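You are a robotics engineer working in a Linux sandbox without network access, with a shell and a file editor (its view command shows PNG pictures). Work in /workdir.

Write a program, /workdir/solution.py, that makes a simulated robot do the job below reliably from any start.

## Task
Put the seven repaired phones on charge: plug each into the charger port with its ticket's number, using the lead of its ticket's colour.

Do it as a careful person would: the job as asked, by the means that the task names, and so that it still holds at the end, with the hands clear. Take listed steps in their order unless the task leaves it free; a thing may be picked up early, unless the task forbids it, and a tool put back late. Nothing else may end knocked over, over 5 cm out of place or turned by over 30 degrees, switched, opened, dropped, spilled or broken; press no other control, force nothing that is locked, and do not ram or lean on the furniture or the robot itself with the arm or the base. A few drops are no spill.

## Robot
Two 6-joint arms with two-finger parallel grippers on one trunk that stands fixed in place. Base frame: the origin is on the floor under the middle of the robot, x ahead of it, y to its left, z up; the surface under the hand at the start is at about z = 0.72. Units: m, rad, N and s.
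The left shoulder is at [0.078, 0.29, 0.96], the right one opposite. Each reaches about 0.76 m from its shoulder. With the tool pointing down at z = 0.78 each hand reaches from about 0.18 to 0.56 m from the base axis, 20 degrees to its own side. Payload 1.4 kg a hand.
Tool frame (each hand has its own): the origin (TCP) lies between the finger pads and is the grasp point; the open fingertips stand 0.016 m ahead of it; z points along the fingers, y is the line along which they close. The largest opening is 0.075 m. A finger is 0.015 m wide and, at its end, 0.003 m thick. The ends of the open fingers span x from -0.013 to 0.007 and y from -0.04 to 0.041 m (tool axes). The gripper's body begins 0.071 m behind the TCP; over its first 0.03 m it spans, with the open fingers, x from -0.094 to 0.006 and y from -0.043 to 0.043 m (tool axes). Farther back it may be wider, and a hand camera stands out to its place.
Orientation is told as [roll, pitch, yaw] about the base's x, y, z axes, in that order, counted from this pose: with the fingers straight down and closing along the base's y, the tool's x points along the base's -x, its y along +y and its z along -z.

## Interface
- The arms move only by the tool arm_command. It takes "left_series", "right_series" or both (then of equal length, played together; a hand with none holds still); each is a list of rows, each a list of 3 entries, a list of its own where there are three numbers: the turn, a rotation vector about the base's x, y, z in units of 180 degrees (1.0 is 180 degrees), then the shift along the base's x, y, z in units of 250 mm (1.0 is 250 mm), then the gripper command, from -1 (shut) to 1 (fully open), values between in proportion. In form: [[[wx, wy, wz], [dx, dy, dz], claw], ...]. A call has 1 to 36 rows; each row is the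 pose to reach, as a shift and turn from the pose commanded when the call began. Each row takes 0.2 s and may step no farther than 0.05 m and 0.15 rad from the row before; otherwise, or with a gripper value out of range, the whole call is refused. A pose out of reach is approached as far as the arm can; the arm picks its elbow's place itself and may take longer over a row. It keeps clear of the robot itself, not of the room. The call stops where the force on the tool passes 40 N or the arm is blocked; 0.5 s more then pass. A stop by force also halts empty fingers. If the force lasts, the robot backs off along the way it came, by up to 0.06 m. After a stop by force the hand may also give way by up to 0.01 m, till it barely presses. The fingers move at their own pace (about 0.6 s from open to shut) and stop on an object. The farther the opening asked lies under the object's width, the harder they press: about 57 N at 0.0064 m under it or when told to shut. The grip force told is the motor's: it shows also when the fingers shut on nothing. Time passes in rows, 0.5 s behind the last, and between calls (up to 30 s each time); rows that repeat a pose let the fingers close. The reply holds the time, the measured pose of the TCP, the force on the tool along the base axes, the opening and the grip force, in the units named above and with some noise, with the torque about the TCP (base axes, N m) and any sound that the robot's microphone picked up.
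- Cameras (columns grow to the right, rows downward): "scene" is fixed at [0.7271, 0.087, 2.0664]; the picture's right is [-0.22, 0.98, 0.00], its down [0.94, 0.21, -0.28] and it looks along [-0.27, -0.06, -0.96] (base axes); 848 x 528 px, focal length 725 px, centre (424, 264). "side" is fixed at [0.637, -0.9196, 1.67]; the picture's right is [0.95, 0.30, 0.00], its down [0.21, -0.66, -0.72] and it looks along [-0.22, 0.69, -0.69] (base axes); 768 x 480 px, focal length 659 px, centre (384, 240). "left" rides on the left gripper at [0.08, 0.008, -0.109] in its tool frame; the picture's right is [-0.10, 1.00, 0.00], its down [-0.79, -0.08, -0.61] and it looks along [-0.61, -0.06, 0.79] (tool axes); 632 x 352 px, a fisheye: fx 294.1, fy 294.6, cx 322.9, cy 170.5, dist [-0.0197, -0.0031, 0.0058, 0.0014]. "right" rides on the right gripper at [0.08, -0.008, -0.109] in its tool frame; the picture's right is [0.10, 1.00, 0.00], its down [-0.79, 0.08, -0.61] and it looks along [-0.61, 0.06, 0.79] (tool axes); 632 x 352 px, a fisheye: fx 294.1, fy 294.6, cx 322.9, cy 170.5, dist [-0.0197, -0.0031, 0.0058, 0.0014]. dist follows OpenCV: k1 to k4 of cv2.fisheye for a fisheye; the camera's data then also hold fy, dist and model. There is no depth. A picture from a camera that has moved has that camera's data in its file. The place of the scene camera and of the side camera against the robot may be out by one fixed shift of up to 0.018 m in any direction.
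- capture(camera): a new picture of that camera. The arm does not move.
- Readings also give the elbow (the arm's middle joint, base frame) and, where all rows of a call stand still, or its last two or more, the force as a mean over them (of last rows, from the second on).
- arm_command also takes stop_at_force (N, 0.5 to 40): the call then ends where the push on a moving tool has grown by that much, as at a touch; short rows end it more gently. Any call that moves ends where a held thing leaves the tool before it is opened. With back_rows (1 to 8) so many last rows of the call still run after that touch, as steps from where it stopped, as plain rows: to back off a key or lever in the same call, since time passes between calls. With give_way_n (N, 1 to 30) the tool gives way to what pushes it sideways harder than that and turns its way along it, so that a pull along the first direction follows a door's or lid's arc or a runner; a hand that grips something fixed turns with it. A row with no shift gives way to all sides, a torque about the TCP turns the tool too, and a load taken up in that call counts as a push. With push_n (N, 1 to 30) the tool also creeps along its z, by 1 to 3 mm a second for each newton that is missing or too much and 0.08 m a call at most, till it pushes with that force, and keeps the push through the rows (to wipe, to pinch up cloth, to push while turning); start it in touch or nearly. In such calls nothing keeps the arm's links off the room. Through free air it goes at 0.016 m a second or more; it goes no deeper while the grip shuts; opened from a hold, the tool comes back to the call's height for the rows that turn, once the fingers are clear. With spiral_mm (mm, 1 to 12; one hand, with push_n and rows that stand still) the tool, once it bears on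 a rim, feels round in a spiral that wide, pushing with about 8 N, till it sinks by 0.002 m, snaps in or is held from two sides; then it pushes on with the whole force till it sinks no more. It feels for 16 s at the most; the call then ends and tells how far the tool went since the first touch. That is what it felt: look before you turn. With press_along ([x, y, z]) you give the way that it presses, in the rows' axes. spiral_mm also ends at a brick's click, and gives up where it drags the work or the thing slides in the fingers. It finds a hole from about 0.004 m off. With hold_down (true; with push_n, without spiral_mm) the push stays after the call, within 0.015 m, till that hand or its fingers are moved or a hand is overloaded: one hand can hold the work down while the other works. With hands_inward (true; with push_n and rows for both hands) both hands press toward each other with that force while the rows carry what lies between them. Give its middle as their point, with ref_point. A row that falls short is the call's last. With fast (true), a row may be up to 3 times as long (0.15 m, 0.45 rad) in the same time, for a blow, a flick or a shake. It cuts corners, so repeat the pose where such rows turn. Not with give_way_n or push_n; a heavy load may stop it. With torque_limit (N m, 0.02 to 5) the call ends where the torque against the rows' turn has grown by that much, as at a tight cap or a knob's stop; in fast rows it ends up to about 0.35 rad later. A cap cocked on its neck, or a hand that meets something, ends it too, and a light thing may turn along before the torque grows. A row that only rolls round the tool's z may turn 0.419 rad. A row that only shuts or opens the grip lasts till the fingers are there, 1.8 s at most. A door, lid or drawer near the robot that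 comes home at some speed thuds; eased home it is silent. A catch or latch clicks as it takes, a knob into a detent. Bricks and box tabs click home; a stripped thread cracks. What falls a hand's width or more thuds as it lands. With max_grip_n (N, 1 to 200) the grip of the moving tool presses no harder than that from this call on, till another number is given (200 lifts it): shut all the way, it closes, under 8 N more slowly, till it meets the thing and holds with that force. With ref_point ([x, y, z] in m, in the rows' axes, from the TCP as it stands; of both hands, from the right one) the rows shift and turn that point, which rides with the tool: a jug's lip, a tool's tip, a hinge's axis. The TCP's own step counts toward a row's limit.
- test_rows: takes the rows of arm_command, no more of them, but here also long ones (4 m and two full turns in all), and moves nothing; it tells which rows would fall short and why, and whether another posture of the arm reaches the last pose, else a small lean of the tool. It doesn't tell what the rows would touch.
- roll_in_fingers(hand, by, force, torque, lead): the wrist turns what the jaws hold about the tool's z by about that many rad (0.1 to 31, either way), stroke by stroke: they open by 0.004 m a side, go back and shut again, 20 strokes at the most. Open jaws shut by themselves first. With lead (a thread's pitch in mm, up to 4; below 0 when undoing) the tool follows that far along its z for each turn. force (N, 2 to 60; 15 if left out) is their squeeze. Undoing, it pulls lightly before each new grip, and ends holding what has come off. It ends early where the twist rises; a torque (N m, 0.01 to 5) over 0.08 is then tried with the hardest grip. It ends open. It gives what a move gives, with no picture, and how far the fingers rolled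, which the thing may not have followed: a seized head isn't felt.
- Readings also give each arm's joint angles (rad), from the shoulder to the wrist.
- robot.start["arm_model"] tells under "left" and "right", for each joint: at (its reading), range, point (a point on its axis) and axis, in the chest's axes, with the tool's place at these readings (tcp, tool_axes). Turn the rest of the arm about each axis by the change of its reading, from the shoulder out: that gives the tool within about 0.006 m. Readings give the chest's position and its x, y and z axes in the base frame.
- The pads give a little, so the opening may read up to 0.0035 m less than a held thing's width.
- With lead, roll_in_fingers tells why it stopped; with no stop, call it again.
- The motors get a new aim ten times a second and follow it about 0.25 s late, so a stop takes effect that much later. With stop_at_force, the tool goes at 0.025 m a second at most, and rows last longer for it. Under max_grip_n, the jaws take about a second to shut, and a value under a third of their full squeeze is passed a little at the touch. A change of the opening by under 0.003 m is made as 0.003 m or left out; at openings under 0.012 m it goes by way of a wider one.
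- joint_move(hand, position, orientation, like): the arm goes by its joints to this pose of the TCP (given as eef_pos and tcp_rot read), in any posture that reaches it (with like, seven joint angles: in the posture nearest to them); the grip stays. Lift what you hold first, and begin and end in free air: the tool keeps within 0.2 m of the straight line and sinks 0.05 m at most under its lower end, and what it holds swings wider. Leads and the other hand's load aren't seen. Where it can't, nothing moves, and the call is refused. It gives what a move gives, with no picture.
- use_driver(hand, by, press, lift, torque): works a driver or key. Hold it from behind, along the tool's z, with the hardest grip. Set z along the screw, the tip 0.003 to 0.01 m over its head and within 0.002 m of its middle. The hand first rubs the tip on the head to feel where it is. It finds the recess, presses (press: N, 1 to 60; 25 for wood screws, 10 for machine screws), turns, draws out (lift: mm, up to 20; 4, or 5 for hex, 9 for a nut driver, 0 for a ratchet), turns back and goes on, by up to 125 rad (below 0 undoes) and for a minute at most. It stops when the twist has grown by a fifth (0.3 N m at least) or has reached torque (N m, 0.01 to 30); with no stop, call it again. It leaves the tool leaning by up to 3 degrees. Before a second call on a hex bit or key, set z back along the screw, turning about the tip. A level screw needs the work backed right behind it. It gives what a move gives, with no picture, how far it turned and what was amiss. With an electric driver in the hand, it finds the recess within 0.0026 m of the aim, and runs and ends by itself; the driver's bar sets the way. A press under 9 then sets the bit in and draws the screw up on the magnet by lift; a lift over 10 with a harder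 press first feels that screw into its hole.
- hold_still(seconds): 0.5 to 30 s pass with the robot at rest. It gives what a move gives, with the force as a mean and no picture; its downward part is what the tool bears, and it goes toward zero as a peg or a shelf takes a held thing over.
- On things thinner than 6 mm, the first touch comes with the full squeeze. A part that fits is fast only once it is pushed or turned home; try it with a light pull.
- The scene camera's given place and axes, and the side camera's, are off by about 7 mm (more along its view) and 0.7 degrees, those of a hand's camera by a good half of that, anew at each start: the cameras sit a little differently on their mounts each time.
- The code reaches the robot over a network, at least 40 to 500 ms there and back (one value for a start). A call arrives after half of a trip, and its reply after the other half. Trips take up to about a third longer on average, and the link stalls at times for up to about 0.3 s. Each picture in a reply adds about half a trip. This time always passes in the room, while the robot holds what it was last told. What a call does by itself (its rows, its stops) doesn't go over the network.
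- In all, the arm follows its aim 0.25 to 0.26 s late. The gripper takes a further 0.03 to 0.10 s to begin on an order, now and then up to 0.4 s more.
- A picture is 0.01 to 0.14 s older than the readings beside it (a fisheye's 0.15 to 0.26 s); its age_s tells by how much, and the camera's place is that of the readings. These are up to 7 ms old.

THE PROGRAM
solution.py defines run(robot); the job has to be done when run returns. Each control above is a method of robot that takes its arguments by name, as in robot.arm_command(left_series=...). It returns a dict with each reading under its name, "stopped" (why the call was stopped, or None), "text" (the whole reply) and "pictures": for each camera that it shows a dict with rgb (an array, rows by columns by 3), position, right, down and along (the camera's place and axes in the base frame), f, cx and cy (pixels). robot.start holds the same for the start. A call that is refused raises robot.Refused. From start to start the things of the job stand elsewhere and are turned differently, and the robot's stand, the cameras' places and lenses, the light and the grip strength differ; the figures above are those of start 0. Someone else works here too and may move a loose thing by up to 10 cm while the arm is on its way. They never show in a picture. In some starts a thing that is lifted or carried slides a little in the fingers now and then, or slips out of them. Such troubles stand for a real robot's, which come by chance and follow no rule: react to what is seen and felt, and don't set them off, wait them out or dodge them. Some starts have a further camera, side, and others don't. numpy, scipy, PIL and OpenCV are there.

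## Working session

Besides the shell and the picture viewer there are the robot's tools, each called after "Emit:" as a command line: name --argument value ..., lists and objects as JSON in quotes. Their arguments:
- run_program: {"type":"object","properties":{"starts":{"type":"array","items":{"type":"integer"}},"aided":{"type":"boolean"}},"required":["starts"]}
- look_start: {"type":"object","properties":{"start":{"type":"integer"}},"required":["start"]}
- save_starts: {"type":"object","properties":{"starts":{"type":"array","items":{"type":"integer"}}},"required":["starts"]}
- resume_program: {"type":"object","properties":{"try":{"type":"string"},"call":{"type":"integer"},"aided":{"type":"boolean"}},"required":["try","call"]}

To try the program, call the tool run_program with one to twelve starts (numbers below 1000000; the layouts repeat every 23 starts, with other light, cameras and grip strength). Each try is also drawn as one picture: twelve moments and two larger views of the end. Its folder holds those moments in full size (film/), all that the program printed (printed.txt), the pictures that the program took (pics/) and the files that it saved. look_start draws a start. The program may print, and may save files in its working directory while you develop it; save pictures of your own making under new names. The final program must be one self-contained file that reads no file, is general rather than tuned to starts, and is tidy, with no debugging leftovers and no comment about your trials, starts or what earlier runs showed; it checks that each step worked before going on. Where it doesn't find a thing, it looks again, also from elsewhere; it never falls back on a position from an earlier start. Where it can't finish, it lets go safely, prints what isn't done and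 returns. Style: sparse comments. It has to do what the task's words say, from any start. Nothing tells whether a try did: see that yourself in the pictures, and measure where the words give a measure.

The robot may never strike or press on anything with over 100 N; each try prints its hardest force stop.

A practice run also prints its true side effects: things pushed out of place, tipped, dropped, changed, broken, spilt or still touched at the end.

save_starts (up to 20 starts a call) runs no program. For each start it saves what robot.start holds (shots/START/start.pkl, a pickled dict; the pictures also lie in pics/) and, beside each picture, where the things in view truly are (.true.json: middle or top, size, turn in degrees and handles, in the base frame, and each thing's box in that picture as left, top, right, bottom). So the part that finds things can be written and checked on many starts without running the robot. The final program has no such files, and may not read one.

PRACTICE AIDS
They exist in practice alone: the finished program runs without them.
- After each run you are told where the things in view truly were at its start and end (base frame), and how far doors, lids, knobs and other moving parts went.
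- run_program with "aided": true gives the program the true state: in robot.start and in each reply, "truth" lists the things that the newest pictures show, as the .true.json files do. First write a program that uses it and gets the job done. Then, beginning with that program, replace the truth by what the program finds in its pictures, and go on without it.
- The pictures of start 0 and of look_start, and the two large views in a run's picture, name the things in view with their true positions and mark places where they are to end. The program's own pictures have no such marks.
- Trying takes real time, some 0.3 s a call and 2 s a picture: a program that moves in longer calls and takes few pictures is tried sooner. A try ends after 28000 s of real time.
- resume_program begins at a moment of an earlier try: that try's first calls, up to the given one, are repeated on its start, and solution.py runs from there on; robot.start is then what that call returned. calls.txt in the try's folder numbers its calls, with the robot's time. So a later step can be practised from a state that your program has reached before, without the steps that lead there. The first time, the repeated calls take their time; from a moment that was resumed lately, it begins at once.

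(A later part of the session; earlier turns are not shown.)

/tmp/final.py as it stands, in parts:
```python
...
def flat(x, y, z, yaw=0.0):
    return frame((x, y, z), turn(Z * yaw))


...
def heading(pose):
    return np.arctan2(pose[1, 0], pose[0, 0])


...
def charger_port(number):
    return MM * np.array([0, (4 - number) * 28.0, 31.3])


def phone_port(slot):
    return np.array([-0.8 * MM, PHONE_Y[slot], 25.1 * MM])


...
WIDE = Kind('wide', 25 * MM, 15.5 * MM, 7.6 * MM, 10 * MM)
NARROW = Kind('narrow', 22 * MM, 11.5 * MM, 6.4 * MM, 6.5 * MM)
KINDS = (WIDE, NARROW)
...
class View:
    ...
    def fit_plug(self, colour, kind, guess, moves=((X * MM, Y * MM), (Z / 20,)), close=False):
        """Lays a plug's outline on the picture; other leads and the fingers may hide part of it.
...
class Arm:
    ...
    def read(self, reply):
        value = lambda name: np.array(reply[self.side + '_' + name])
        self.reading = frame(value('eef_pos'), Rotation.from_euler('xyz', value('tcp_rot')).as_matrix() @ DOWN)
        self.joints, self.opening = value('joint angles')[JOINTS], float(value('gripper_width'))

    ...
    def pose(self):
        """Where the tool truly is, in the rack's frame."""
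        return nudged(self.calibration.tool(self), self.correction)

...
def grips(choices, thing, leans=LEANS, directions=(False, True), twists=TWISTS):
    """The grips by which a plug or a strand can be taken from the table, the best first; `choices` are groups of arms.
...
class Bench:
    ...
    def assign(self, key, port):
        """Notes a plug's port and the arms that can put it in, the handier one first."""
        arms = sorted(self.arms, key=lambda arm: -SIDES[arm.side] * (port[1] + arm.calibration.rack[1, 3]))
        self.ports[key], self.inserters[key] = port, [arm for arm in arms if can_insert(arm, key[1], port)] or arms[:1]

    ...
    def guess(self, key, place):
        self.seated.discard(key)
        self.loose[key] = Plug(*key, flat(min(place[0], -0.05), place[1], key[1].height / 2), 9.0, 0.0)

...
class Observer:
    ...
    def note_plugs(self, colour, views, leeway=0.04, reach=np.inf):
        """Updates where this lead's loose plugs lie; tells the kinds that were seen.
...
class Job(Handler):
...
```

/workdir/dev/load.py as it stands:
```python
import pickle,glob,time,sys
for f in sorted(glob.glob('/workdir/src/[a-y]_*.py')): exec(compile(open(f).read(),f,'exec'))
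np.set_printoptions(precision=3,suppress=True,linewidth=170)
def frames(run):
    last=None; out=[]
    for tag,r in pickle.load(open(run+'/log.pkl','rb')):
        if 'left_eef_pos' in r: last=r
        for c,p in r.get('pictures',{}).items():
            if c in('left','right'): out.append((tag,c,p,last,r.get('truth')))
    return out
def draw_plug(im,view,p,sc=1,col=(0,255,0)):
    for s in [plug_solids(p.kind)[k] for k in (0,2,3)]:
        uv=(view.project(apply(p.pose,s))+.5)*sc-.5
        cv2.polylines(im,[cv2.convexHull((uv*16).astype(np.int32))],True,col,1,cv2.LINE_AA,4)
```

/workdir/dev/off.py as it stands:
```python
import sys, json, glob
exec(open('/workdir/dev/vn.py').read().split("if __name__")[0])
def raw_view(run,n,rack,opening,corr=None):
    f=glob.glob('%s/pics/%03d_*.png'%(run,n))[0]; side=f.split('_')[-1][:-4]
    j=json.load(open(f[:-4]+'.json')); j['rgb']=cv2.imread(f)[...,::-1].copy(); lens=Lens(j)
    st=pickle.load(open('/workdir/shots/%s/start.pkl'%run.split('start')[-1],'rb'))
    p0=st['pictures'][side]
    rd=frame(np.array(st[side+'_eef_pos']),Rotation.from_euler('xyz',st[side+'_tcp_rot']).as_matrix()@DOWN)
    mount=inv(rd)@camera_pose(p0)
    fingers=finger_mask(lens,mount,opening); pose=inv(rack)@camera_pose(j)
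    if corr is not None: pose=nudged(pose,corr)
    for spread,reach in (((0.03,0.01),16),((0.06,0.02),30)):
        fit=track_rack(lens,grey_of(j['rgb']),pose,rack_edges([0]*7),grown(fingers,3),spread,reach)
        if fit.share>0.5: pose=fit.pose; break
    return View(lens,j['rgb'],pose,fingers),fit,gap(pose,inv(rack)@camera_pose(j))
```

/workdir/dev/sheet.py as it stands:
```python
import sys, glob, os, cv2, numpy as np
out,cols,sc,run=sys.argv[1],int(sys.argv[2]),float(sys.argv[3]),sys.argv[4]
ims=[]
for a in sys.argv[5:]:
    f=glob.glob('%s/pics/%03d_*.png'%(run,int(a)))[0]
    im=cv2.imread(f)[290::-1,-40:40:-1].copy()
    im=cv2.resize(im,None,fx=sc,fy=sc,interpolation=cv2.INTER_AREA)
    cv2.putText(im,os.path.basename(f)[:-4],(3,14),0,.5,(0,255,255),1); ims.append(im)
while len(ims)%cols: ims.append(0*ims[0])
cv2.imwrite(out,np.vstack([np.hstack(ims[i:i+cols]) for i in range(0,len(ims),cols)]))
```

```bash
cd /workdir && sed -n 829,1148p solution.py; sed -n 236,262p runs/041_start3001/calls.txt | tr '\n' ';'
```

```text
# ---------------------------------------------------------------- grips and routes

TRAVEL_HEIGHT, CARRY_HEIGHT, HANGING_HEIGHT = 0.085, 0.05, 0.545
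HIGH_FRONT, HIGH_ACROSS, HIGH_SIDES = 0.35, 0.15, (-0.43, 0.47)
LEAD_SPAN = 0.40
RESTING_X, SPACING = -0.085, 0.044
DESCENT = ((-0.063, 1, 0.545), (-0.063, 1, 0.42), (-0.128, 1, 0.33), (-0.143, 0.6, 0.22), (-0.113, 0.15, 0.11))
ASIDE = {NARROW: 0.047, WIDE: -0.047}
LANDING_X, LANDING_ASIDE, NEAR_RACK = -0.11, 0.026, 0.465
ROOM_SIDES = (-0.50, 0.53)
WORKING_LEAN, LEANS, TWISTS = 25, (25, 12, 0, -10), (0.0, 0.17, -0.17, 0.34, -0.34, 0.5, -0.5)
INSET = 3 * MM

Grip = namedtuple('Grip', 'arm lean backwards twist', defaults=(WORKING_LEAN, False, 0.0))
Spot = namedtuple('Spot', 'cost pose swing')


def tip_of(kind):
    return X * (kind.length / 2 + kind.shell)


def seated_pose(port, kind):
    return frame(port - X * kind.length / 2)


def fingertip_height(tool):
    return apply(tool, [FINGER_TIP, FINGER_FRONT[0]])[:, 2].min()


def grip_frame(place, kind, grip):
    """The point of the table that the fingertips' rear corners stand beside, for a plug that lies at `place`."""
    pads = X * (INSET + (5 + 4 * abs(grip.twist)) * MM - kind.length / 2)
    return flat(*place[:2, 3], 0, heading(place) + np.pi * grip.backwards) @ flat(*pads, grip.twist) @ frame(-X * 5 * MM)


def grip_pose(place, kind, grip, along=0.0, lift=0.0):
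    """The tool pose whose fingertips stand `lift` over the table at the rear of a plug."""
    tool = hand(0, 0, 0, lean=grip.lean)
    shift = X * (along - apply(tool, FINGER_TIP)[0]) + Z * (lift - fingertip_height(tool))
    return grip_frame(place, kind, grip) @ shifted(tool, shift)


def breadth(kind, grip):
    return (kind.width + 0.012 * np.sin(abs(grip.twist))) / np.cos(grip.twist)


def clear_of_room(tool):
    corners = np.vstack([FINGER_BACK, FINGER_FRONT + Y * FINGER_BACK]) + Y * 0.012
    x, y, z = apply(tool, np.vstack([corners, corners * [1, -1, 1], (0.09, 0, -0.11), (0, 0, -0.2)])).T
    top = np.where(abs(y) < CHARGER[1, 1] + 0.01, CHARGER[1, 2], TICKET_Z) + 4 * MM
    return not ((x > -2 * MM) & (z < top)).any() and ROOM_SIDES[0] < y.min() and y.max() < ROOM_SIDES[1]


def can_work_at(arm, tool):
    return clear_of_room(tool) and arm.can_reach(tool) and arm.can_reach(shifted(tool, Z * 0.05))


def grips(choices, thing, leans=LEANS, directions=(False, True), twists=TWISTS):
    """The grips by which a plug or a strand can be taken from the table, the best first; `choices` are groups of arms.

    The jaws may stand askew to a plug, since they turn it as they close."""
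    for backwards, arms, lean, twist in itertools.product(directions, choices, leans, twists):
        for grip in (Grip(arm, lean, backwards, twist) for arm in arms):
            if can_work_at(grip.arm, grip_pose(thing.pose, thing.kind, grip)):
                yield grip


def can_take_up(taker, kind, spot):
    """Whether the taker can get its working grip on a plug that is laid on the spot, however it swings."""
    yaws = 1.3 * heading(spot.pose) - 0.2, 1.3 * heading(spot.pose) + 0.2, spot.swing
    places = [flat(*spot.pose[:2, 3] - (2 * MM, 0), 0, yaw) for yaw in yaws]
    return all(can_work_at(taker, grip_pose(place, kind, Grip(taker))) for place in places)


def opening_for(view, plug, grip):
    """How much of other leads the fingertips would meet beside the plug, and the opening with which that is least."""
    foot, options = shifted(grip_frame(plug.pose, plug.kind, grip), Z * 2 * MM), []

    def clutter(ys, weights):
        x, y = np.meshgrid(np.arange(-2, 12), ys)
        return np.mean(view.cover(apply(foot, MM * np.dstack([x, y, 0 * x])), plug.colour), (1, 2)) @ weights

    for spare in (14, 8):
        half = (breadth(plug.kind, grip) / MM + spare) / 2
        under, between = half + np.arange(-1, 5), np.arange(-half, half + 1)
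        met = clutter(np.r_[under, -under], (1, 1, 0.3)) + clutter(between, (0, 1, 0.3))
        options.append((met - 0.003 * spare, 2 * half * MM))
    return min(options)


def grip_at_port(arm, kind, port):
    tool = grip_pose(seated_pose(port, kind), kind, Grip(arm))
    return shifted(tool, Z * (port[2] - kind.height / 2))


def can_insert(arm, kind, port):
    tool = grip_at_port(arm, kind, port)
    return arm.can_reach(shifted(tool, X * 0.015)) and arm.can_reach(shifted(tool, Z * 0.04 - X * 0.04))


def centred(pose):
    """A held plug's pose in the tool's frame; the jaws centre it and square it to themselves."""
    x, y = pose[:3, 0] * [1, 0, 1], Y * np.sign(pose[1, 1])
    return frame(pose[:3, 3] * [1, 0, 1], squared(np.c_[x, y, np.cross(x, y)]))


def aloft(arm, tool, z):
    """A tool pose taken up to height z: the higher it is, the more the hand levels out and turns along its arm."""
    side, (x, y) = SIDES[arm.side], tool[:2, 3]
    base_x, base_y, _ = apply(arm.calibration.rack, tool[:3, 3])
    yaw = np.arctan2(-tool[0, 1], tool[1, 1])
    lean = np.degrees(np.arctan2(tool[:2, 2] @ [np.cos(yaw), np.sin(yaw)], -tool[2, 2]))
    x += max(0, HIGH_FRONT - base_x) * ramp(z, 0.05, 0.2)
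    y += (np.clip(y, *HIGH_SIDES) - y + side * max(0, -HIGH_ACROSS - side * base_y)) * ramp(z, 0.05, 0.3)
    share, across = ramp(z, 0.05, 0.5), ramp(-side * base_y, -0.03, HIGH_ACROSS)
    return hand(x, y, z, yaw - share * (yaw + 0.7 * side * across), lean + share * (87 + 8 * across - lean))


def ascent(arm):
    """The way straight up, till the whole lead hangs free of the others."""
    start = arm.pose
    return [aloft(arm, shifted(start, X * share * (DESCENT[0][0] - start[0, 3])), z)
            for share, z in np.linspace((0, start[2, 3]), (1, HANGING_HEIGHT), 8)[1:]]


def descent(arm, spot, aside):
    """The way down to a spot by which the hanging end lands beside it, with the bight behind them both."""
    ahead = np.clip(NEAR_RACK - arm.calibration.rack[0, 3], 0, 0.02)
    places = [(apply(spot, (x + ahead - spot[0, 3], share * aside, 0)), z) for x, share, z in DESCENT]
    return [aloft(arm, frame(place, spot[:3, :3]) @ inv(arm.held.pose), z) for place, z in places]


def arch(arm, goal, anchor, top):
    """Poses that carry a plug high enough for its lead to clear the others, without tugging the far end."""
    start = arm.pose @ arm.held.pose
    way, route = gap(goal, start), []
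    for share in np.linspace(0, 1, 7):
        pose = nudged(start, share * way)
        if 0 < share < 1 and abs(way[4]) > 0.1:
            pose[0, 3] = min(pose[0, 3], -0.1)
        free = np.sqrt(max((LEAD_SPAN - 0.04) ** 2 - norm(pose[:2, 3] - anchor) ** 2, 0))
        route.append(aloft(arm, pose @ inv(arm.held.pose), max(CARRY_HEIGHT + 0.015, min(free, abs(way[4]), top))))
    return route + [shifted(goal, Z * max(0, CARRY_HEIGHT - goal[2, 3])) @ inv(arm.held.pose)]


# ---------------------------------------------------------------- what to move next

LANES = np.arange(-0.40, 0.43, 0.01)
BEAM, STEP_COST, MOST_DETOURS = 300, 1.0, 2
BIGHTS_FROM, FRONT_SPREAD, BACK_SPREAD = -0.15, (-0.028, 0.022), (-0.075, 0.02)

Lie = namedtuple('Lie', 'lane low high back_low back_high loose')


def twin(key):
    return key[0], NARROW if key[1] is WIDE else WIDE


def closeness(distance, scale):
    return np.exp(-(distance / scale) ** 2)


def laid(lane, loose):
    """How a lead lies that is let down in a lane."""
    return Lie(lane, *(lane + spread for spread in FRONT_SPREAD + BACK_SPREAD), loose)


def crowding(lies, lanes, for_good=False):
    """How much these leads are in the way of laying another one down in each lane.

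    One that stays there should cover no loose lead, nor one that will be finished before it."""
    lane, low, high, back_low, back_high, loose = np.array(lies).T[:, :, None]
    own = laid(lanes, True)
    front = np.maximum(np.maximum(low - own.high, own.low - high), 0)
    back = np.maximum(back_low - own.back_high, own.back_low - back_high)
    cost = 3 * closeness(front, 0.017) + ramp(-back, -0.02, 0.035) * np.where(loose, 1.4 if for_good else 0.5, 0.1)
    inner = (loose == 0) & (lane * lanes > 0) & (abs(lane) < abs(lanes))
    return (cost + 1.4 * for_good * inner * closeness(lane - lanes, 0.11)).sum(0)


def can_hang(arm, lane, slack=0.0):
    """Whether the arm can hold a lead up over this lane."""
    across = -SIDES[arm.side] * (lane + arm.calibration.rack[1, 3])
    return (across < HIGH_ACROSS - 0.03 + slack) & (SIDES[arm.side] * (lane - arm.range[arm.side == 'right']) > 0)


class Bench:
    """Where the plugs are and where they belong. A plug's key is its colour and kind."""

    def __init__(self, arms):
        self.arms = arms
        self.ports, self.inserters, self.loose, self.seated, self.pulled_out = {}, {}, {}, set(), set()
        self.traces, self.sides, self.detours, self.used_spots = {}, {}, Counter(), defaultdict(list)

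    def assign(self, key, port):
        """Notes a plug's port and the arms that can put it in, the handier one first."""
        arms = sorted(self.arms, key=lambda arm: -SIDES[arm.side] * (port[1] + arm.calibration.rack[1, 3]))
        self.ports[key], self.inserters[key] = port, [arm for arm in arms if can_insert(arm, key[1], port)] or arms[:1]

    def place(self, key):
        return self.loose[key].pose[:2, 3] if key in self.loose else self.ports[key][:2]

    def loose_keys(self, colour):
        return [(colour, kind) for kind in (NARROW, WIDE) if (colour, kind) not in self.seated]

    def guess(self, key, place):
        self.seated.discard(key)
        self.loose[key] = Plug(*key, flat(min(place[0], -0.05), place[1], key[1].height / 2), 9.0, 0.0)

    def seat(self, key):
        self.seated.add(key)
        del self.loose[key]

    def home(self, colour):
        """The lane in which a lead lies when its narrow plug is in its phone."""
        return self.ports[colour, NARROW][1] + SPACING / 2

    def beside(self, key):
        """The clear lane for a plug whose twin is seated."""
        return self.ports[twin(key)][1] + SPACING * np.sign(ASIDE[twin(key)[1]]) * self.sides.get(key[0], 1)

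    def room(self, key, side):
        """How far to one side of its phone a lead's wide plug may lie, clear of other leads and of those to come."""
        y = self.ports[key][1]
        limits = [side * (port - y) - (0.034 if side > 0 else 0.046) for port in PHONE_Y if side * (port - y) > 0.01]
        fronts = [side * (np.array(self.lie(colour)[1:3]) - y) for colour in COLOURS if colour != key[0]]
        return min([0.086] + limits + [front.min() - 0.02 for front in fronts if front.max() > 0.01])

    def lie(self, colour):
        ends, loose = np.array([self.place((colour, kind)) for kind in KINDS]), len(self.loose_keys(colour)) == 2
        usual = laid(ends[:, 1].mean() if loose else self.home(colour), loose)
        x, y = (self.traces.get(colour, ends) if loose else ends).T
        front = np.r_[y[x > BIGHTS_FROM], ends[:, 1] - 6 * MM, ends[:, 1] + 6 * MM]
        back = y[x <= BIGHTS_FROM] if (x <= BIGHTS_FROM).sum() > 30 else usual[3:5]
        return Lie(usual.lane, min(front), max(front), min(back), max(back), loose)

    def free_lanes(self, others, arms):
        """The lanes that these arms serve and that are freer than those next to them, the freest first."""
        cost = np.where(np.any([can_hang(arm, LANES) for arm in arms], 0), crowding(others, LANES), np.inf)
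        best = (cost <= np.r_[np.inf, cost[:-1]]) & (cost < np.r_[cost[1:], np.inf])
        return sorted(zip(cost[best], LANES[best]))

    def lanes_for(self, colour, lie, others, may_detour):
        """Where a loose lead may go next, with the cost: to its phone, or aside for now."""
        here, home = lie.lane, self.home(colour)
        arms = [arm for arm in self.arms if can_hang(arm, here, 0.04)]
        lanes = [(cost, lane) for cost, lane in self.free_lanes(others, arms) if abs(lane - here) > 0.04][:4 * may_detour]
        if len(arms) == 2 or any(arm in self.inserters[colour, NARROW] and can_hang(arm, home) for arm in arms):
            return lanes + [(crowding(others, home, True)[0], home)]
        shared = LANES[can_hang(self.arms[0], LANES) & can_hang(self.arms[1], LANES)]
        return lanes + [min(zip(crowding(others, shared), shared))]

    def next_shift(self, reluctance):
        """The lead to move next and its lane.

        A lead that is plugged in at both ends would cover loose plugs, so each is first brought to its phone.
        This is the first step of the cheapest way to do so that a beam search finds."""
        left = lambda lies: [k for k, lie in enumerate(lies) if lie.loose and COLOURS[k] in reluctance]
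        beam = [(0, (), tuple(map(self.lie, COLOURS)))]
        while left(beam[0][2]):
            plans = {lies: (cost, steps, lies) for cost, steps, lies in beam if not left(lies)}
            for cost, steps, lies in beam:
                for k in left(lies):
                    colour = COLOURS[k]
                    may_detour = self.detours[colour] + sum(step[0] == colour for step in steps) < MOST_DETOURS
                    for price, lane in self.lanes_for(colour, lies[k], lies[:k] + lies[k + 1:], may_detour):
                        after = lies[:k] + (laid(lane, lane != self.home(colour)),) + lies[k + 1:]
                        price += cost + STEP_COST + reluctance[colour] * (not steps)
                        if after not in plans or price < plans[after][0]:
                            plans[after] = price, steps + ((colour, lane),), after
            beam = sorted(plans.values(), key=lambda plan: plan[0] + STEP_COST * len(left(plan[2])))[:BEAM]
        return beam[0][1][0]

    def spot(self, key, x, y):
        """Far from its seated twin a plug is laid pointing away from it, and swings on that way when it is let go."""
        if twin(key) not in self.seated:
            return Spot(0.0, flat(x, y, key[1].height / 2), 0.0)
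        apart, displaced = y - self.place(twin(key))[1], y - self.beside(key)
        slant = np.sign(apart) * 0.65 * ramp(abs(apart), 0.04, 0.105)
        swing = np.sign(displaced) * (0.88 + 10 * max(0, -0.095 - x)) * ramp(abs(displaced), 0.02, 0.08)
        return Spot(4 * abs(slant) * max(0, RESTING_X - x), flat(x, y, key[1].height / 2, slant), swing)

    def resting_spots(self, arm, wish, taker=None):
        """Spots near the wish on which the arm might lay the held plug down for the taker."""
        key, spots = arm.held[:2], []
        lanes = [y for y in wish + 0.01 * np.array(sorted(range(-40, 41), key=abs)) if arm.range[0] < y < arm.range[1]]
        wish = next((y for y in lanes if not taker or can_take_up(taker, key[1], self.spot(key, RESTING_X + 0.015, y))), lanes[0])
        shunned = np.array([self.place(k) for k in self.ports if k != key])
        for x, y in itertools.product(RESTING_X + np.arange(-7, 3) * 0.01, [y for y in lanes if abs(y - wish) < 0.155]):
            away = abs(y - wish) + 0.7 * abs(x - RESTING_X)
            crowd = closeness(norm((shunned - [x, y]) * [0.6, 1], axis=1), 0.022).sum()
            stale = sum(closeness(norm(used - [x, y]), 0.015) for used in self.used_spots[key])
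            stretch = max(0, norm([x, y] - self.place(twin(key))) - LEAD_SPAN)
            spot = self.spot(key, x, y)
            spots.append(spot._replace(cost=spot.cost + away + 0.5 * crowd + 0.04 * stale + 10 * stretch))
        spots.sort(key=lambda spot: spot.cost)
        for yaw in (0, 0.6, -0.6, 1.2, -1.2, 1.7, -1.7, 2.3, -2.3):
            turned = [spot._replace(pose=spot.pose @ flat(0, 0, 0, yaw)) for spot in spots]
            if any(can_work_at(arm, spot.pose @ inv(arm.held.pose)) for spot in turned[:60:4]):
                return turned
        raise Trouble('there is no place to lay it')


def clearest(spots, arm, taker, views=()):
    """The pose of the best spot that the arm can reach. The held lead hides each point from one of the views at most."""
    held, cost, best = arm.held, np.array([spot.cost for spot in spots]), (np.inf, None)
    if views:
        patch = np.mgrid[-30:39:2, -24:25:2, 2:10:7].reshape(3, -1, 2).T * MM
        weight = closeness(norm((patch[0, :, :2] - (4 * MM, 0)) / (30, 19), axis=1), MM)
        patches = np.array([apply(flat(*spot.pose[:2, 3], 0, heading(spot.pose)), patch) for spot in spots])
        own, others, hidden = np.swapaxes([view.cover(patches, held.colour) for view in views], 0, 1)
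        cost += 1.3 * np.average(others.max((0, 2)) + (own + 0.3 * hidden)[:, :, 0].min(0), 1, weight)
    for k in cost.argsort():
        if cost[k] < best[0] and can_work_at(arm, spots[k].pose @ inv(held.pose)):
            penalty = 0 if can_take_up(taker or arm, held.kind, spots[k]) else 0.2
            best = min(best, (cost[k] + penalty, spots[k].pose), key=lambda option: option[0])
    if best[1] is None:
        raise Trouble('there is no place to lay it')
    return best[1]

236 575.5 s capture;237 577.8 s arm_command;238 580.0 s arm_command;239 581.8 s arm_command;240 583.8 s arm_command;241 587.8 s arm_command;242 592.8 s arm_command;243 592.9 s capture;244 595.9 s arm_command;245 595.9 s capture;246 598.0 s arm_command;247 600.3 s arm_command;248 602.7 s arm_command;249 602.8 s capture;250 604.8 s arm_command;251 610.6 s arm_command;252 616.4 s arm_command;253 623.4 s arm_command;254 624.6 s arm_command;255 624.6 s capture;256 627.4 s arm_command;257 627.5 s capture;258 629.1 s arm_command;259 631.3 s arm_command;260 633.1 s arm_command;261 635.1 s arm_command;262 635.3 s capture;
```

```bash
cd /workdir && cat > /tmp/t.py <<'E'
exec(open('/workdir/dev/off.py').read())
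def note(*a,**k): pass
class R: start=pickle.load(open('/workdir/shots/3001/start.pkl','rb'))
job=Job(R); job.calibration.state[:2]=0.5415,-0.063
rack=job.calibration.rack
b=job.bench
for slot, (c, n) in enumerate(zip('green red white purple yellow blue orange'.split(), (1, 3, 2, 5, 4, 7, 6))):
    b.assign((c, WIDE), charger_port(n)); b.assign((c, NARROW), phone_port(slot))
b.guess(('blue',WIDE),(-0.13,0.26)); b.guess(('blue',NARROW),(-0.11,0.22))
show=lambda t:print(t,[(k.name,b.loose['blue',k].pose[:2,3],int(np.degrees(heading(b.loose['blue',k].pose))),round(b.loose['blue',k].misfit,2)) for k in KINDS])
V=lambda n,o=.075:raw_view('runs/041_start3001',n,rack,o)[0]
print(job.note_plugs('blue',[V(180)],reach=.15)); show(180)
job.note_plugs('blue',[V(n) for n in (183,185,187,189,191,195,197,199,201,203)]); show('round')
job.note_plugs('blue',[V(228)],reach=.15); show(228)
for k in KINDS:
    print(k.name,[(g.arm.side,)+tuple(g[1:]) for g in grips((job.arms[:1],job.arms[1:]),b.loose['blue',k])][:6])
v=V(286,.0295); p=b.loose['blue',WIDE].pose
for yaw in (0,np.pi):
    f=v.fit_plug('blue',WIDE,p@flat(0,0,0,yaw),close=True); print(yaw,f.misfit,f.seen,f.pose[:2,3])
for n in (231,233,277,284,286,291,297):
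    j=json.load(open(glob.glob('runs/041_start3001/pics/%03d_*.json'%n)[0])); print(n,np.array(j['position'])-rack[:3,3],np.degrees(np.arctan2(j['along'][1],j['along'][0])),j['along'][2])
E
python3 /tmp/t.py; python3 dev/sheet.py v/a.png 3 0.8 runs/041_start3001 231 233 284 286 291 297 299 305 277
```

```text
[Kind(name='wide', length=0.025, width=0.0155, height=0.0076, shell=0.01)]
180 [('wide', array([-0.154,  0.275]), 84, np.float64(0.01)), ('narrow', array([-0.11,  0.22]), 0, 9.0)]
round [('wide', array([-0.154,  0.274]), 85, np.float64(0.01)), ('narrow', array([-0.149,  0.23 ]), 85, np.float64(0.17))]
228 [('wide', array([-0.154,  0.275]), 84, np.float64(0.01)), ('narrow', array([-0.149,  0.232]), 93, np.float64(0.2))]
wide [('left', 25, False, 0.0), ('left', 25, False, -0.17), ('left', 25, False, -0.34), ('left', 25, False, -0.5), ('left', 12, False, 0.0), ('left', 12, False, 0.17)]
narrow [('left', 25, False, -0.17), ('left', 25, False, -0.34), ('left', 25, False, -0.5), ('left', 12, False, -0.17), ('left', 12, False, -0.34), ('left', 12, False, -0.5)]
0 0.11119650372115963 0.8193810788677554 [-0.152  0.274]
3.141592653589793 0.1784550016022315 0.8546104729586051 [-0.152  0.272]
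231 [-0.136  0.075  0.133] 96.7467141922647 -0.3996
233 [-0.169  0.111  0.103] 83.92937872718406 -0.3803
277 [-0.22  -0.071  0.128] 5.210653768507519 -0.4457
284 [-0.142  0.434  0.141] -93.98110207237804 -0.4981
286 [-0.141  0.401  0.107] -95.26505815420973 -0.4861
291 [-0.146  0.4    0.086] -95.79505604477747 -0.4796
297 [-0.223  0.16   0.13 ] -3.6096700974979896 -0.4348
```

View /workdir/v/a.png

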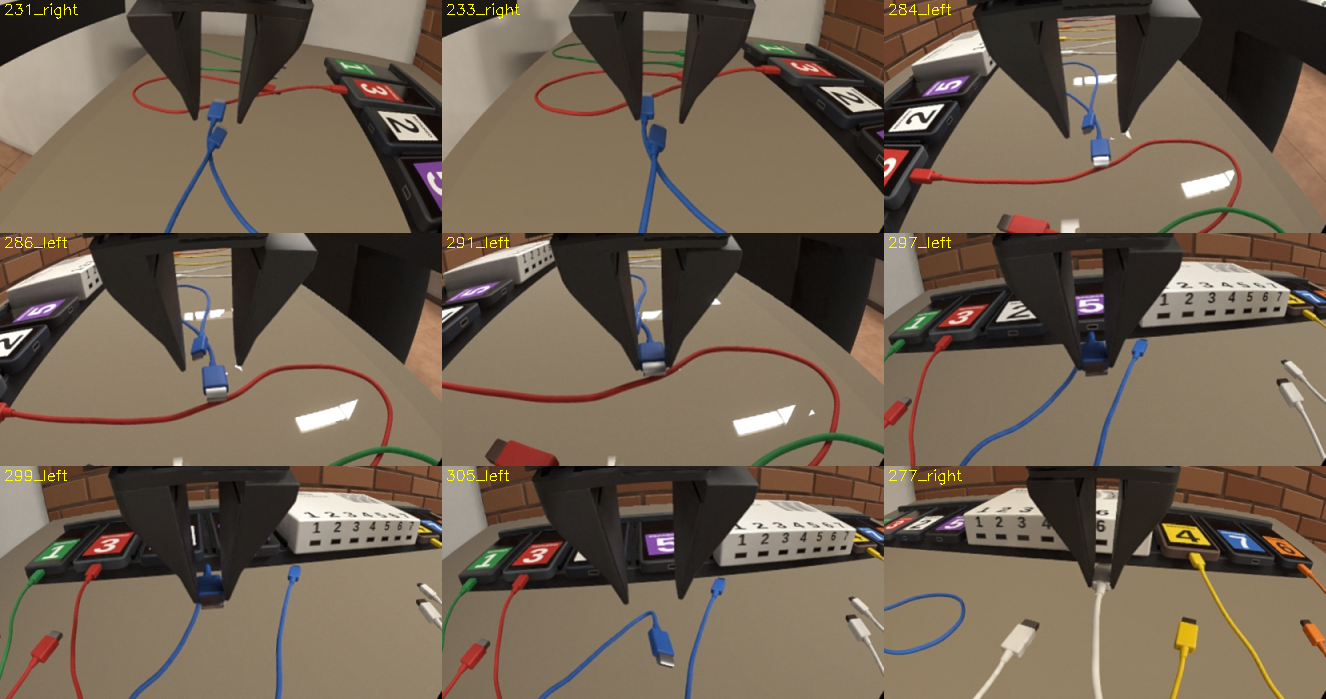

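```bash
cd /workdir && grep -n "def approach" -A34 src/g_job.py | sed -n 1,40p | cut -c1-150 >/dev/null; grep -m3 -B6 -A3 " close " runs/040_start2010/notes.txt; cat > dev/flip.py <<'E'
import glob,re,numpy as np
rows=[];n=0
for f in sorted(glob.glob('/workdir/runs/0[234]*/notes.txt')):
    last={}; cur=None
    for l in open(f):
        w=l.split()
        if len(w)<3: continue
        if w[1]=='plug':
            m=re.match(r'\d+ plug (\w+) (\w+) \[(.*?)\]mm (\S+) (\S+) (\S+)',l)
            if m:
                k=(m[1],m[2]); h=float(m[4])
                if cur and cur['key']==k and 'over' not in cur: cur['over']=h; cur['om']=float(m[5])
                last[k]=(h,float(m[5]))
        elif w[1]=='put' : pass
        elif w[1]=='==' and w[2]=='pick':
            k=(w[3],w[4]); cur=dict(key=k,plan=last.get(k),call=w[0])
        elif w[1]=='close' and cur:
            n+=1
            a,b=float(w[2]),float(w[3])
            flip=cur.get('plan') and 'over' in cur and np.cos(np.radians(cur['plan'][0]-cur['over']))<-0.85
            if flip or b<a: rows.append((f.split('/')[-2],w[0],*cur['key'],'FLIP' if flip else '    ',cur.get('plan'),cur.get('over'),cur.get('om'),a,b,'rej' if a>min(.55,1.5*b+.02) else 'acc'))
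            cur=None
print(n)
for r in rows: print(*r)
E
python3 dev/flip.py | cut -c1-140
```

```text
26 hand [-3.4 49.4  0.6]mm
26 == pick orange narrow right 25 False True 0
28 look right 240 0.9639 [-5.25 -1.13 -0.79  2.49 -1.68 -2.46]
28 plug orange narrow [-93.4  13.7]mm -18.77 0.01664 1 2
28 plug orange wide [-81.5  61. ]mm -18.17 0.01342 1 2
30 look right 221 0.9526 [-2.08 -2.52  2.09  0.98 -0.73 -1.94]
30 close 0.01713 0.1322 0.9949 0 crossed 0
30 clutter [-3.7  -1.75]
31 down [ 1.81 -2.54 -0.68 -0.37  0.43 -0.94] F 1.4 sag (np.float64(-0.2), np.float64(-2.3))
32 width 11
--
69 hand [-1.2 47.8  0.6]mm
69 == pick red narrow left 25 False True -0.34
72 look left 161 0.9148 [ 3.22 -1.23  2.08 -1.   -0.26  1.  ]
72 plug red narrow [-134.2  371.9]mm -12.26 0.03546 1 2
72 plug red wide [-126.9  419. ]mm -10.79 0.02181 0.999 2
74 look left 118 0.8939 [ 1.2  -2.02 -1.53  0.66 -0.05  1.67]
74 close 0.05319 0.1794 0.9991 0 crossed 0
74 clutter [-4.2 -2.4]
75 down [ 0.29  4.95 -0.83  0.72  0.48 -0.17] F 4.9 sag (np.float64(0.2), np.float64(0.8))
76 width 11
--
91 hand [-84.  127.7   0.6]mm
91 == pick green narrow left 25 False True 0
93 look left 233 0.9873 [ 7.7   1.31  0.99 -1.43  1.68 -2.83]
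93 plug green wide [-98.4 167.4]mm 0.2898 0.03602 0.8893 2
93 plug green narrow [-59.   19.9]mm -18.36 0.04081 0.99 2
95 look left 197 0.9657 [ 8.26 -0.87  0.14 -1.83  0.84 -3.19]
95 close 0.06316 0.1856 0.878 0 crossed 0
95 clutter [-4.2 -2.4]
96 down [-1.15 -3.49 -2.48  0.18 -1.34 -0.3 ] F 1.8 sag (np.float64(-0.1), np.float64(-1.8))
97 width 11
2418
022_start0 667 yellow wide      (16.86, 0.007732) 28.44 0.2771 0.235 0.2342 acc
022_start0 690 yellow wide      (55.4, 0.1069) 42.25 0.3928 0.3856 0.3776 acc
022_start1 718 orange narrow      (18.35, 0.1885) -4.928 0.2797 0.2949 0.2667 acc
022_start6 715 purple narrow      (50.52, 0.07709) 51.26 0.137 0.1948 0.1211 acc
023_start4 267 purple wide FLIP (150.7, 0.08925) 0.3149 0.01218 0.02063 0.09776 acc
023_start6 92 red wide      (55.23, 0.05875) 60.19 0.1307 0.2081 0.1556 acc
023_start6 100 red wide      (55.17, 0.06214) 60.84 0.1417 0.2191 0.1602 acc
023_start6 203 red wide      (55.4, 0.05757) 61.3 0.1472 0.2274 0.1656 acc
023_start6 211 red wide      (55.03, 0.06028) 60.39 0.1446 0.198 0.1546 acc
023_start6 270 red wide      (54.77, 0.06164) 60.9 0.1385 0.2002 0.1719 acc
023_start6 278 red wide      (55.4, 0.06588) 60.77 0.1396 0.2234 0.1728 acc
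025_start30 286 yellow wide      (80.27, 0.04159) 56.72 0.2705 0.5112 0.4536 acc
025_start30 432 yellow wide      (60.69, 0.1904) 59.64 0.1372 0.1729 0.1576 acc
025_start33 471 white narrow FLIP (63.55, 0.08473) -116.7 0.1584 0.06335 0.03597 acc
025_start33 531 white narrow      (44.76, 0.05756) 47.71 0.06031 0.03524 0.01528 acc
025_start33 561 white narrow      (50.53, 0.1185) 49.31 0.05625 0.0431 0.02788 acc
025_start33 617 white narrow      (164.9, 0.09741) 166.0 0.09596 0.114 0.1127 acc
025_start34 493 blue narrow FLIP (-136.1, 0.1058) 45.71 0.188 0.1599 0.2006 acc
025_start34 511 blue narrow      (-120.2, 0.2984) -98.95 0.365 0.2828 0.2715 acc
028_start48 470 white wide      (52.47, 0.07494) 52.41 0.1283 0.1079 0.1021 acc
028_start48 518 white wide      (13.47, 0.09414) -8.856 0.2082 0.2936 0.2487 acc
028_start48 535 white wide      (-8.856, 0.2082) -3.671 0.2192 0.3045 0.2479 acc
028_start48 724 white narrow      (7.382, 0.4569) -9.308 0.2832 0.3929 0.3538 acc
028_start48 743 white narrow      (-9.308, 0.2832) 1.383 0.2687 0.3908 0.274 acc
028_start52 623 red wide      (-9.926, 0.1657) -6.784 0.1724 0.2062 0.1769 acc
028_start52 632 red wide FLIP (-6.784, 0.1724) 171.2 0.1886 0.2299 0.1768 acc
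028_start52 696 red wide      (0.5818, 0.1099) 0.2461 0.1584 0.2591 0.199 acc
028_start52 720 red wide FLIP (0.2461, 0.1584) 173.0 0.1323 0.1875 0.1468 acc
028_start53 587 red wide FLIP (15.25, 0.5278) -151.9 0.04181 0.08093 0.02381 rej
028_start53 597 red wide FLIP (10.84, 0.3523) -152.1 0.04421 0.08248 0.02477 rej
029_start69 638 green wide      (-2.099, 0.092) 12.55 0.1715 0.293 0.2381 acc
033_start112 179 green narrow      (-79.2, 0.1037) -59.85 0.2221 0.4471 0.4458 acc
037_start1012 156 green narrow FLIP (85.28, 0.2383) -93.53 0.4944 0.5896 0.463 rej
037_start1019 182 yellow wide FLIP (69.74, 0.1191) -115.2 0.2341 0.2675 0.2659 acc
040_start2001 146 green narrow      (-76.9, 0.1627) -86.98 0.3581 0.4847 0.434 acc
040_start2001 159 white narrow      (-55.57, 0.1223) -30.94 0.3536 0.1447 0.1149 acc
040_start2001 251 white narrow FLIP (-17.16, 0.3721) 174.4 0.0675 0.06534 0.03102 acc
040_start2001 319 white narrow      (35.67, 0.1961) 42.79 0.1345 0.09332 0.07753 acc
040_start2001 372 white narrow      (23.12, 0.09813) 26.21 0.1458 0.1373 0.1344 acc
040_start2001 429 white narrow      (5.56, 0.1199) 7.708 0.1202 0.07581 0.0597 acc
040_start2012 595 white wide      (-50.55, 0.2742) -22.29 0.2664 0.4548 0.3761 acc
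040_start2012 617 white wide      (-62.06, 0.3384) -34.0 0.2521 0.3793 0.2836 acc
```

```bash
cd /workdir && cat >> /tmp/t.py <<'E'
job.note_plugs('blue',[V(231,.0255)],reach=.15); show(231)
job.note_plugs('blue',[V(284,.0295)],reach=.15); show(284)
E
python3 /tmp/t.py | tail -2; python3 dev/vn.py v/a.png 2 4 170 150 runs/040_start2001 249n 251n 255n 263n runs/028_start52 630n 632n 718n 720n runs/025_start33 469n 471n runs/037_start1019 180n 182n; sed -n '/^24[0-9] /p;/^25[0-9] /p;/^26[0-9] /p' runs/040_start2001/notes.txt | grep -v " look \| clutter" | cut -c1-130 | head -40
```

```text
231 [('wide', array([-0.154,  0.273]), -90, np.float64(0.07)), ('narrow', array([-0.147,  0.232]), 80, np.float64(0.13))]
284 [('wide', array([-0.154,  0.275]), 88, np.float64(0.06)), ('narrow', array([-0.147,  0.226]), 82, np.float64(0.2))]
242 plug green wide [-49.  -99.3]mm 60.22 0.02093 0.9025 2
242 plug green narrow [-106.8 -148.2]mm 5.507 0.03911 1 2
242 plug yellow narrow [ -80.5 -188.9]mm -13.41 0.02216 0.9389 2
242 plug yellow wide [ -72.5 -152.2]mm -36.42 0.02081 0.976 2
242 plug orange narrow [-113.8 -255. ]mm 54.18 0.01506 0.9711 5
242 plug orange wide [ -79.7 -375.8]mm -10.64 0.0178 1 5
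242 plug red wide [-99.7 345.7]mm -16.87 0.01047 0.9961 1
242 plug purple wide [-110.6 -231.3]mm 21.64 0.01746 1 3
242 plug purple narrow [ -92.  -310.6]mm -3.068 0.01556 0.9976 3
242 plug blue narrow [-81.9 149. ]mm 3.997 0.02165 0.9969 2
242 plug blue wide [-111.3  182.2]mm 4.564 0.009222 1 2
242 plug white narrow [-141.4  -29.4]mm 174.6 0.0839 1 6
242 plug white wide [ -40.4 -169.9]mm -65.48 0.04002 0.9683 6
242 #### turn white 0.2606 3 [('w', 0.26), ('g', 0.04), ('g', 0.42), ('p', 0.04), ('o', -0.3), ('y', -0.14), ('b', -0.22), ('p', 0
242 hand [-113.7  130.5    0.6]mm
242 == pick white narrow left 25 False True 0.5
245 lost 0 0 [0. 0. 0. 0. 0. 0.]
247 plug white wide [ -38.5 -183.5]mm -61.42 0.1223 0.9837 3
247 plug white narrow [-134.8  -43.8]mm -17.16 0.3721 0.9981 3
247 == pick white narrow left 25 False True 0
249 plug white narrow [-139.2  -29.3]mm 174.4 0.0675 0.9924 1
251 close 0.06534 0.03102 0.9962 0 crossed 0
252 down [-0.95  2.72  5.24 -1.19 -0.73  0.49] F 1.9 sag (np.float64(1.1), np.float64(-0.1))
253 width 11.1
254 held 0.1427 2.855 [ 0.2 -0.   0. ]mm 0.05557 0.8177 1.243
259 plug white wide [-11.8 286.3]mm 29.05 0.02961 0.9872 1
259 unseen
263 plug white wide [-10.1 294.1]mm 8.921 0.02553 0.9462 1
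263 unseen
263 !! TROUBLE white - its other end does not come down beside it
268 plug white wide [-10.4 293.4]mm 14.63 0.04945 0.8353 1
268 put [-85.  239.6]mm 0
```

View /workdir/v/a.png

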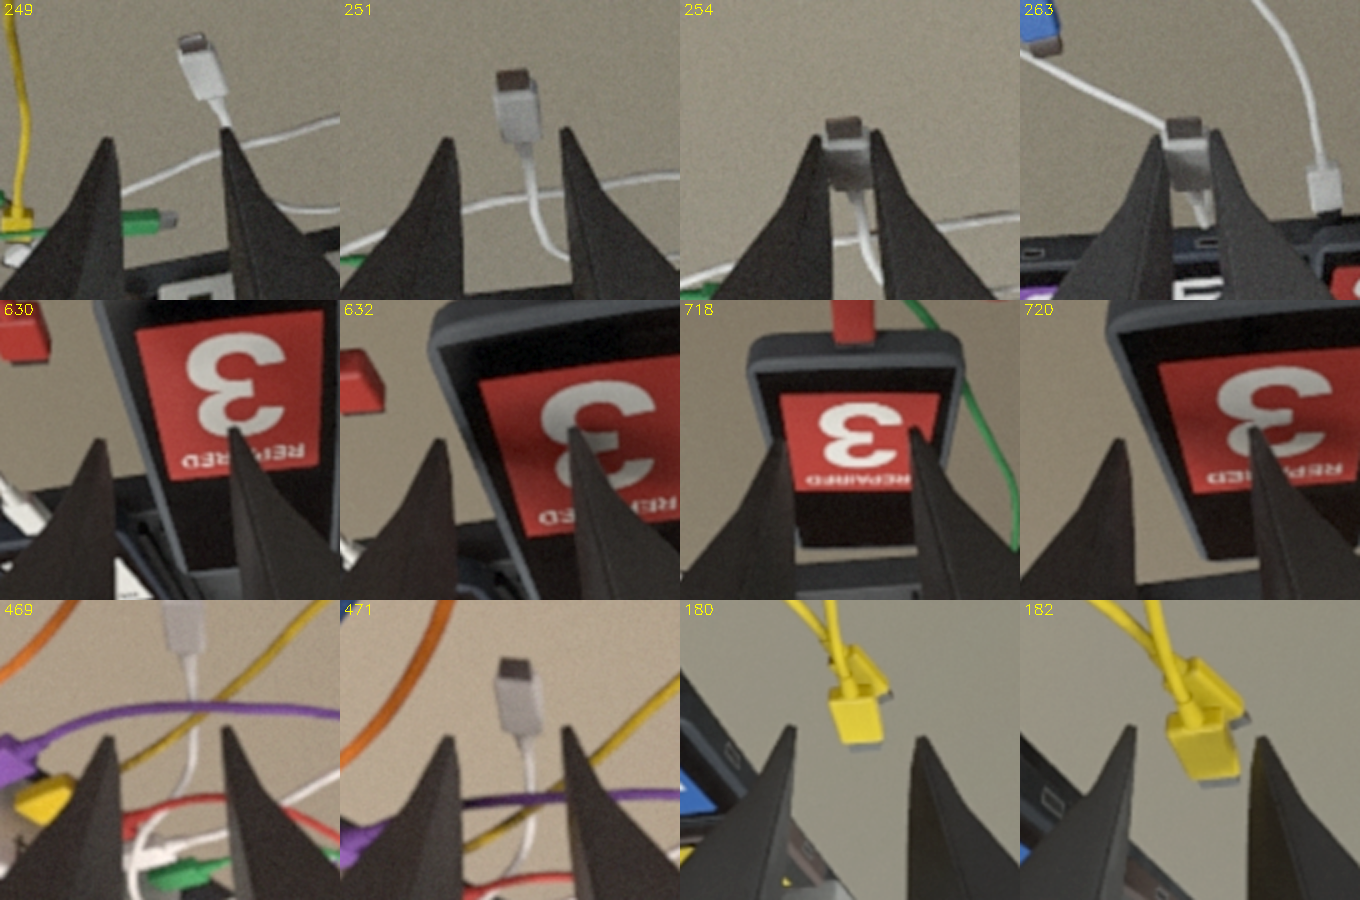

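```bash
cd /workdir && python3 dev/vn.py v/a.png 1.6 6 140 140 runs/022_start6 715n runs/023_start6 92n 203n runs/025_start33 531n 561n 617n runs/025_start34 493n 511n runs/028_start48 518n 535n 743n runs/029_start69 638n runs/040_start2001 159n 319n 372n 429n runs/040_start2012 595n 617n runs/025_start30 286n 432n runs/028_start48 470n runs/022_start1 718n runs/033_start112 179n runs/022_start0 690n
```

```text
(no output)
```

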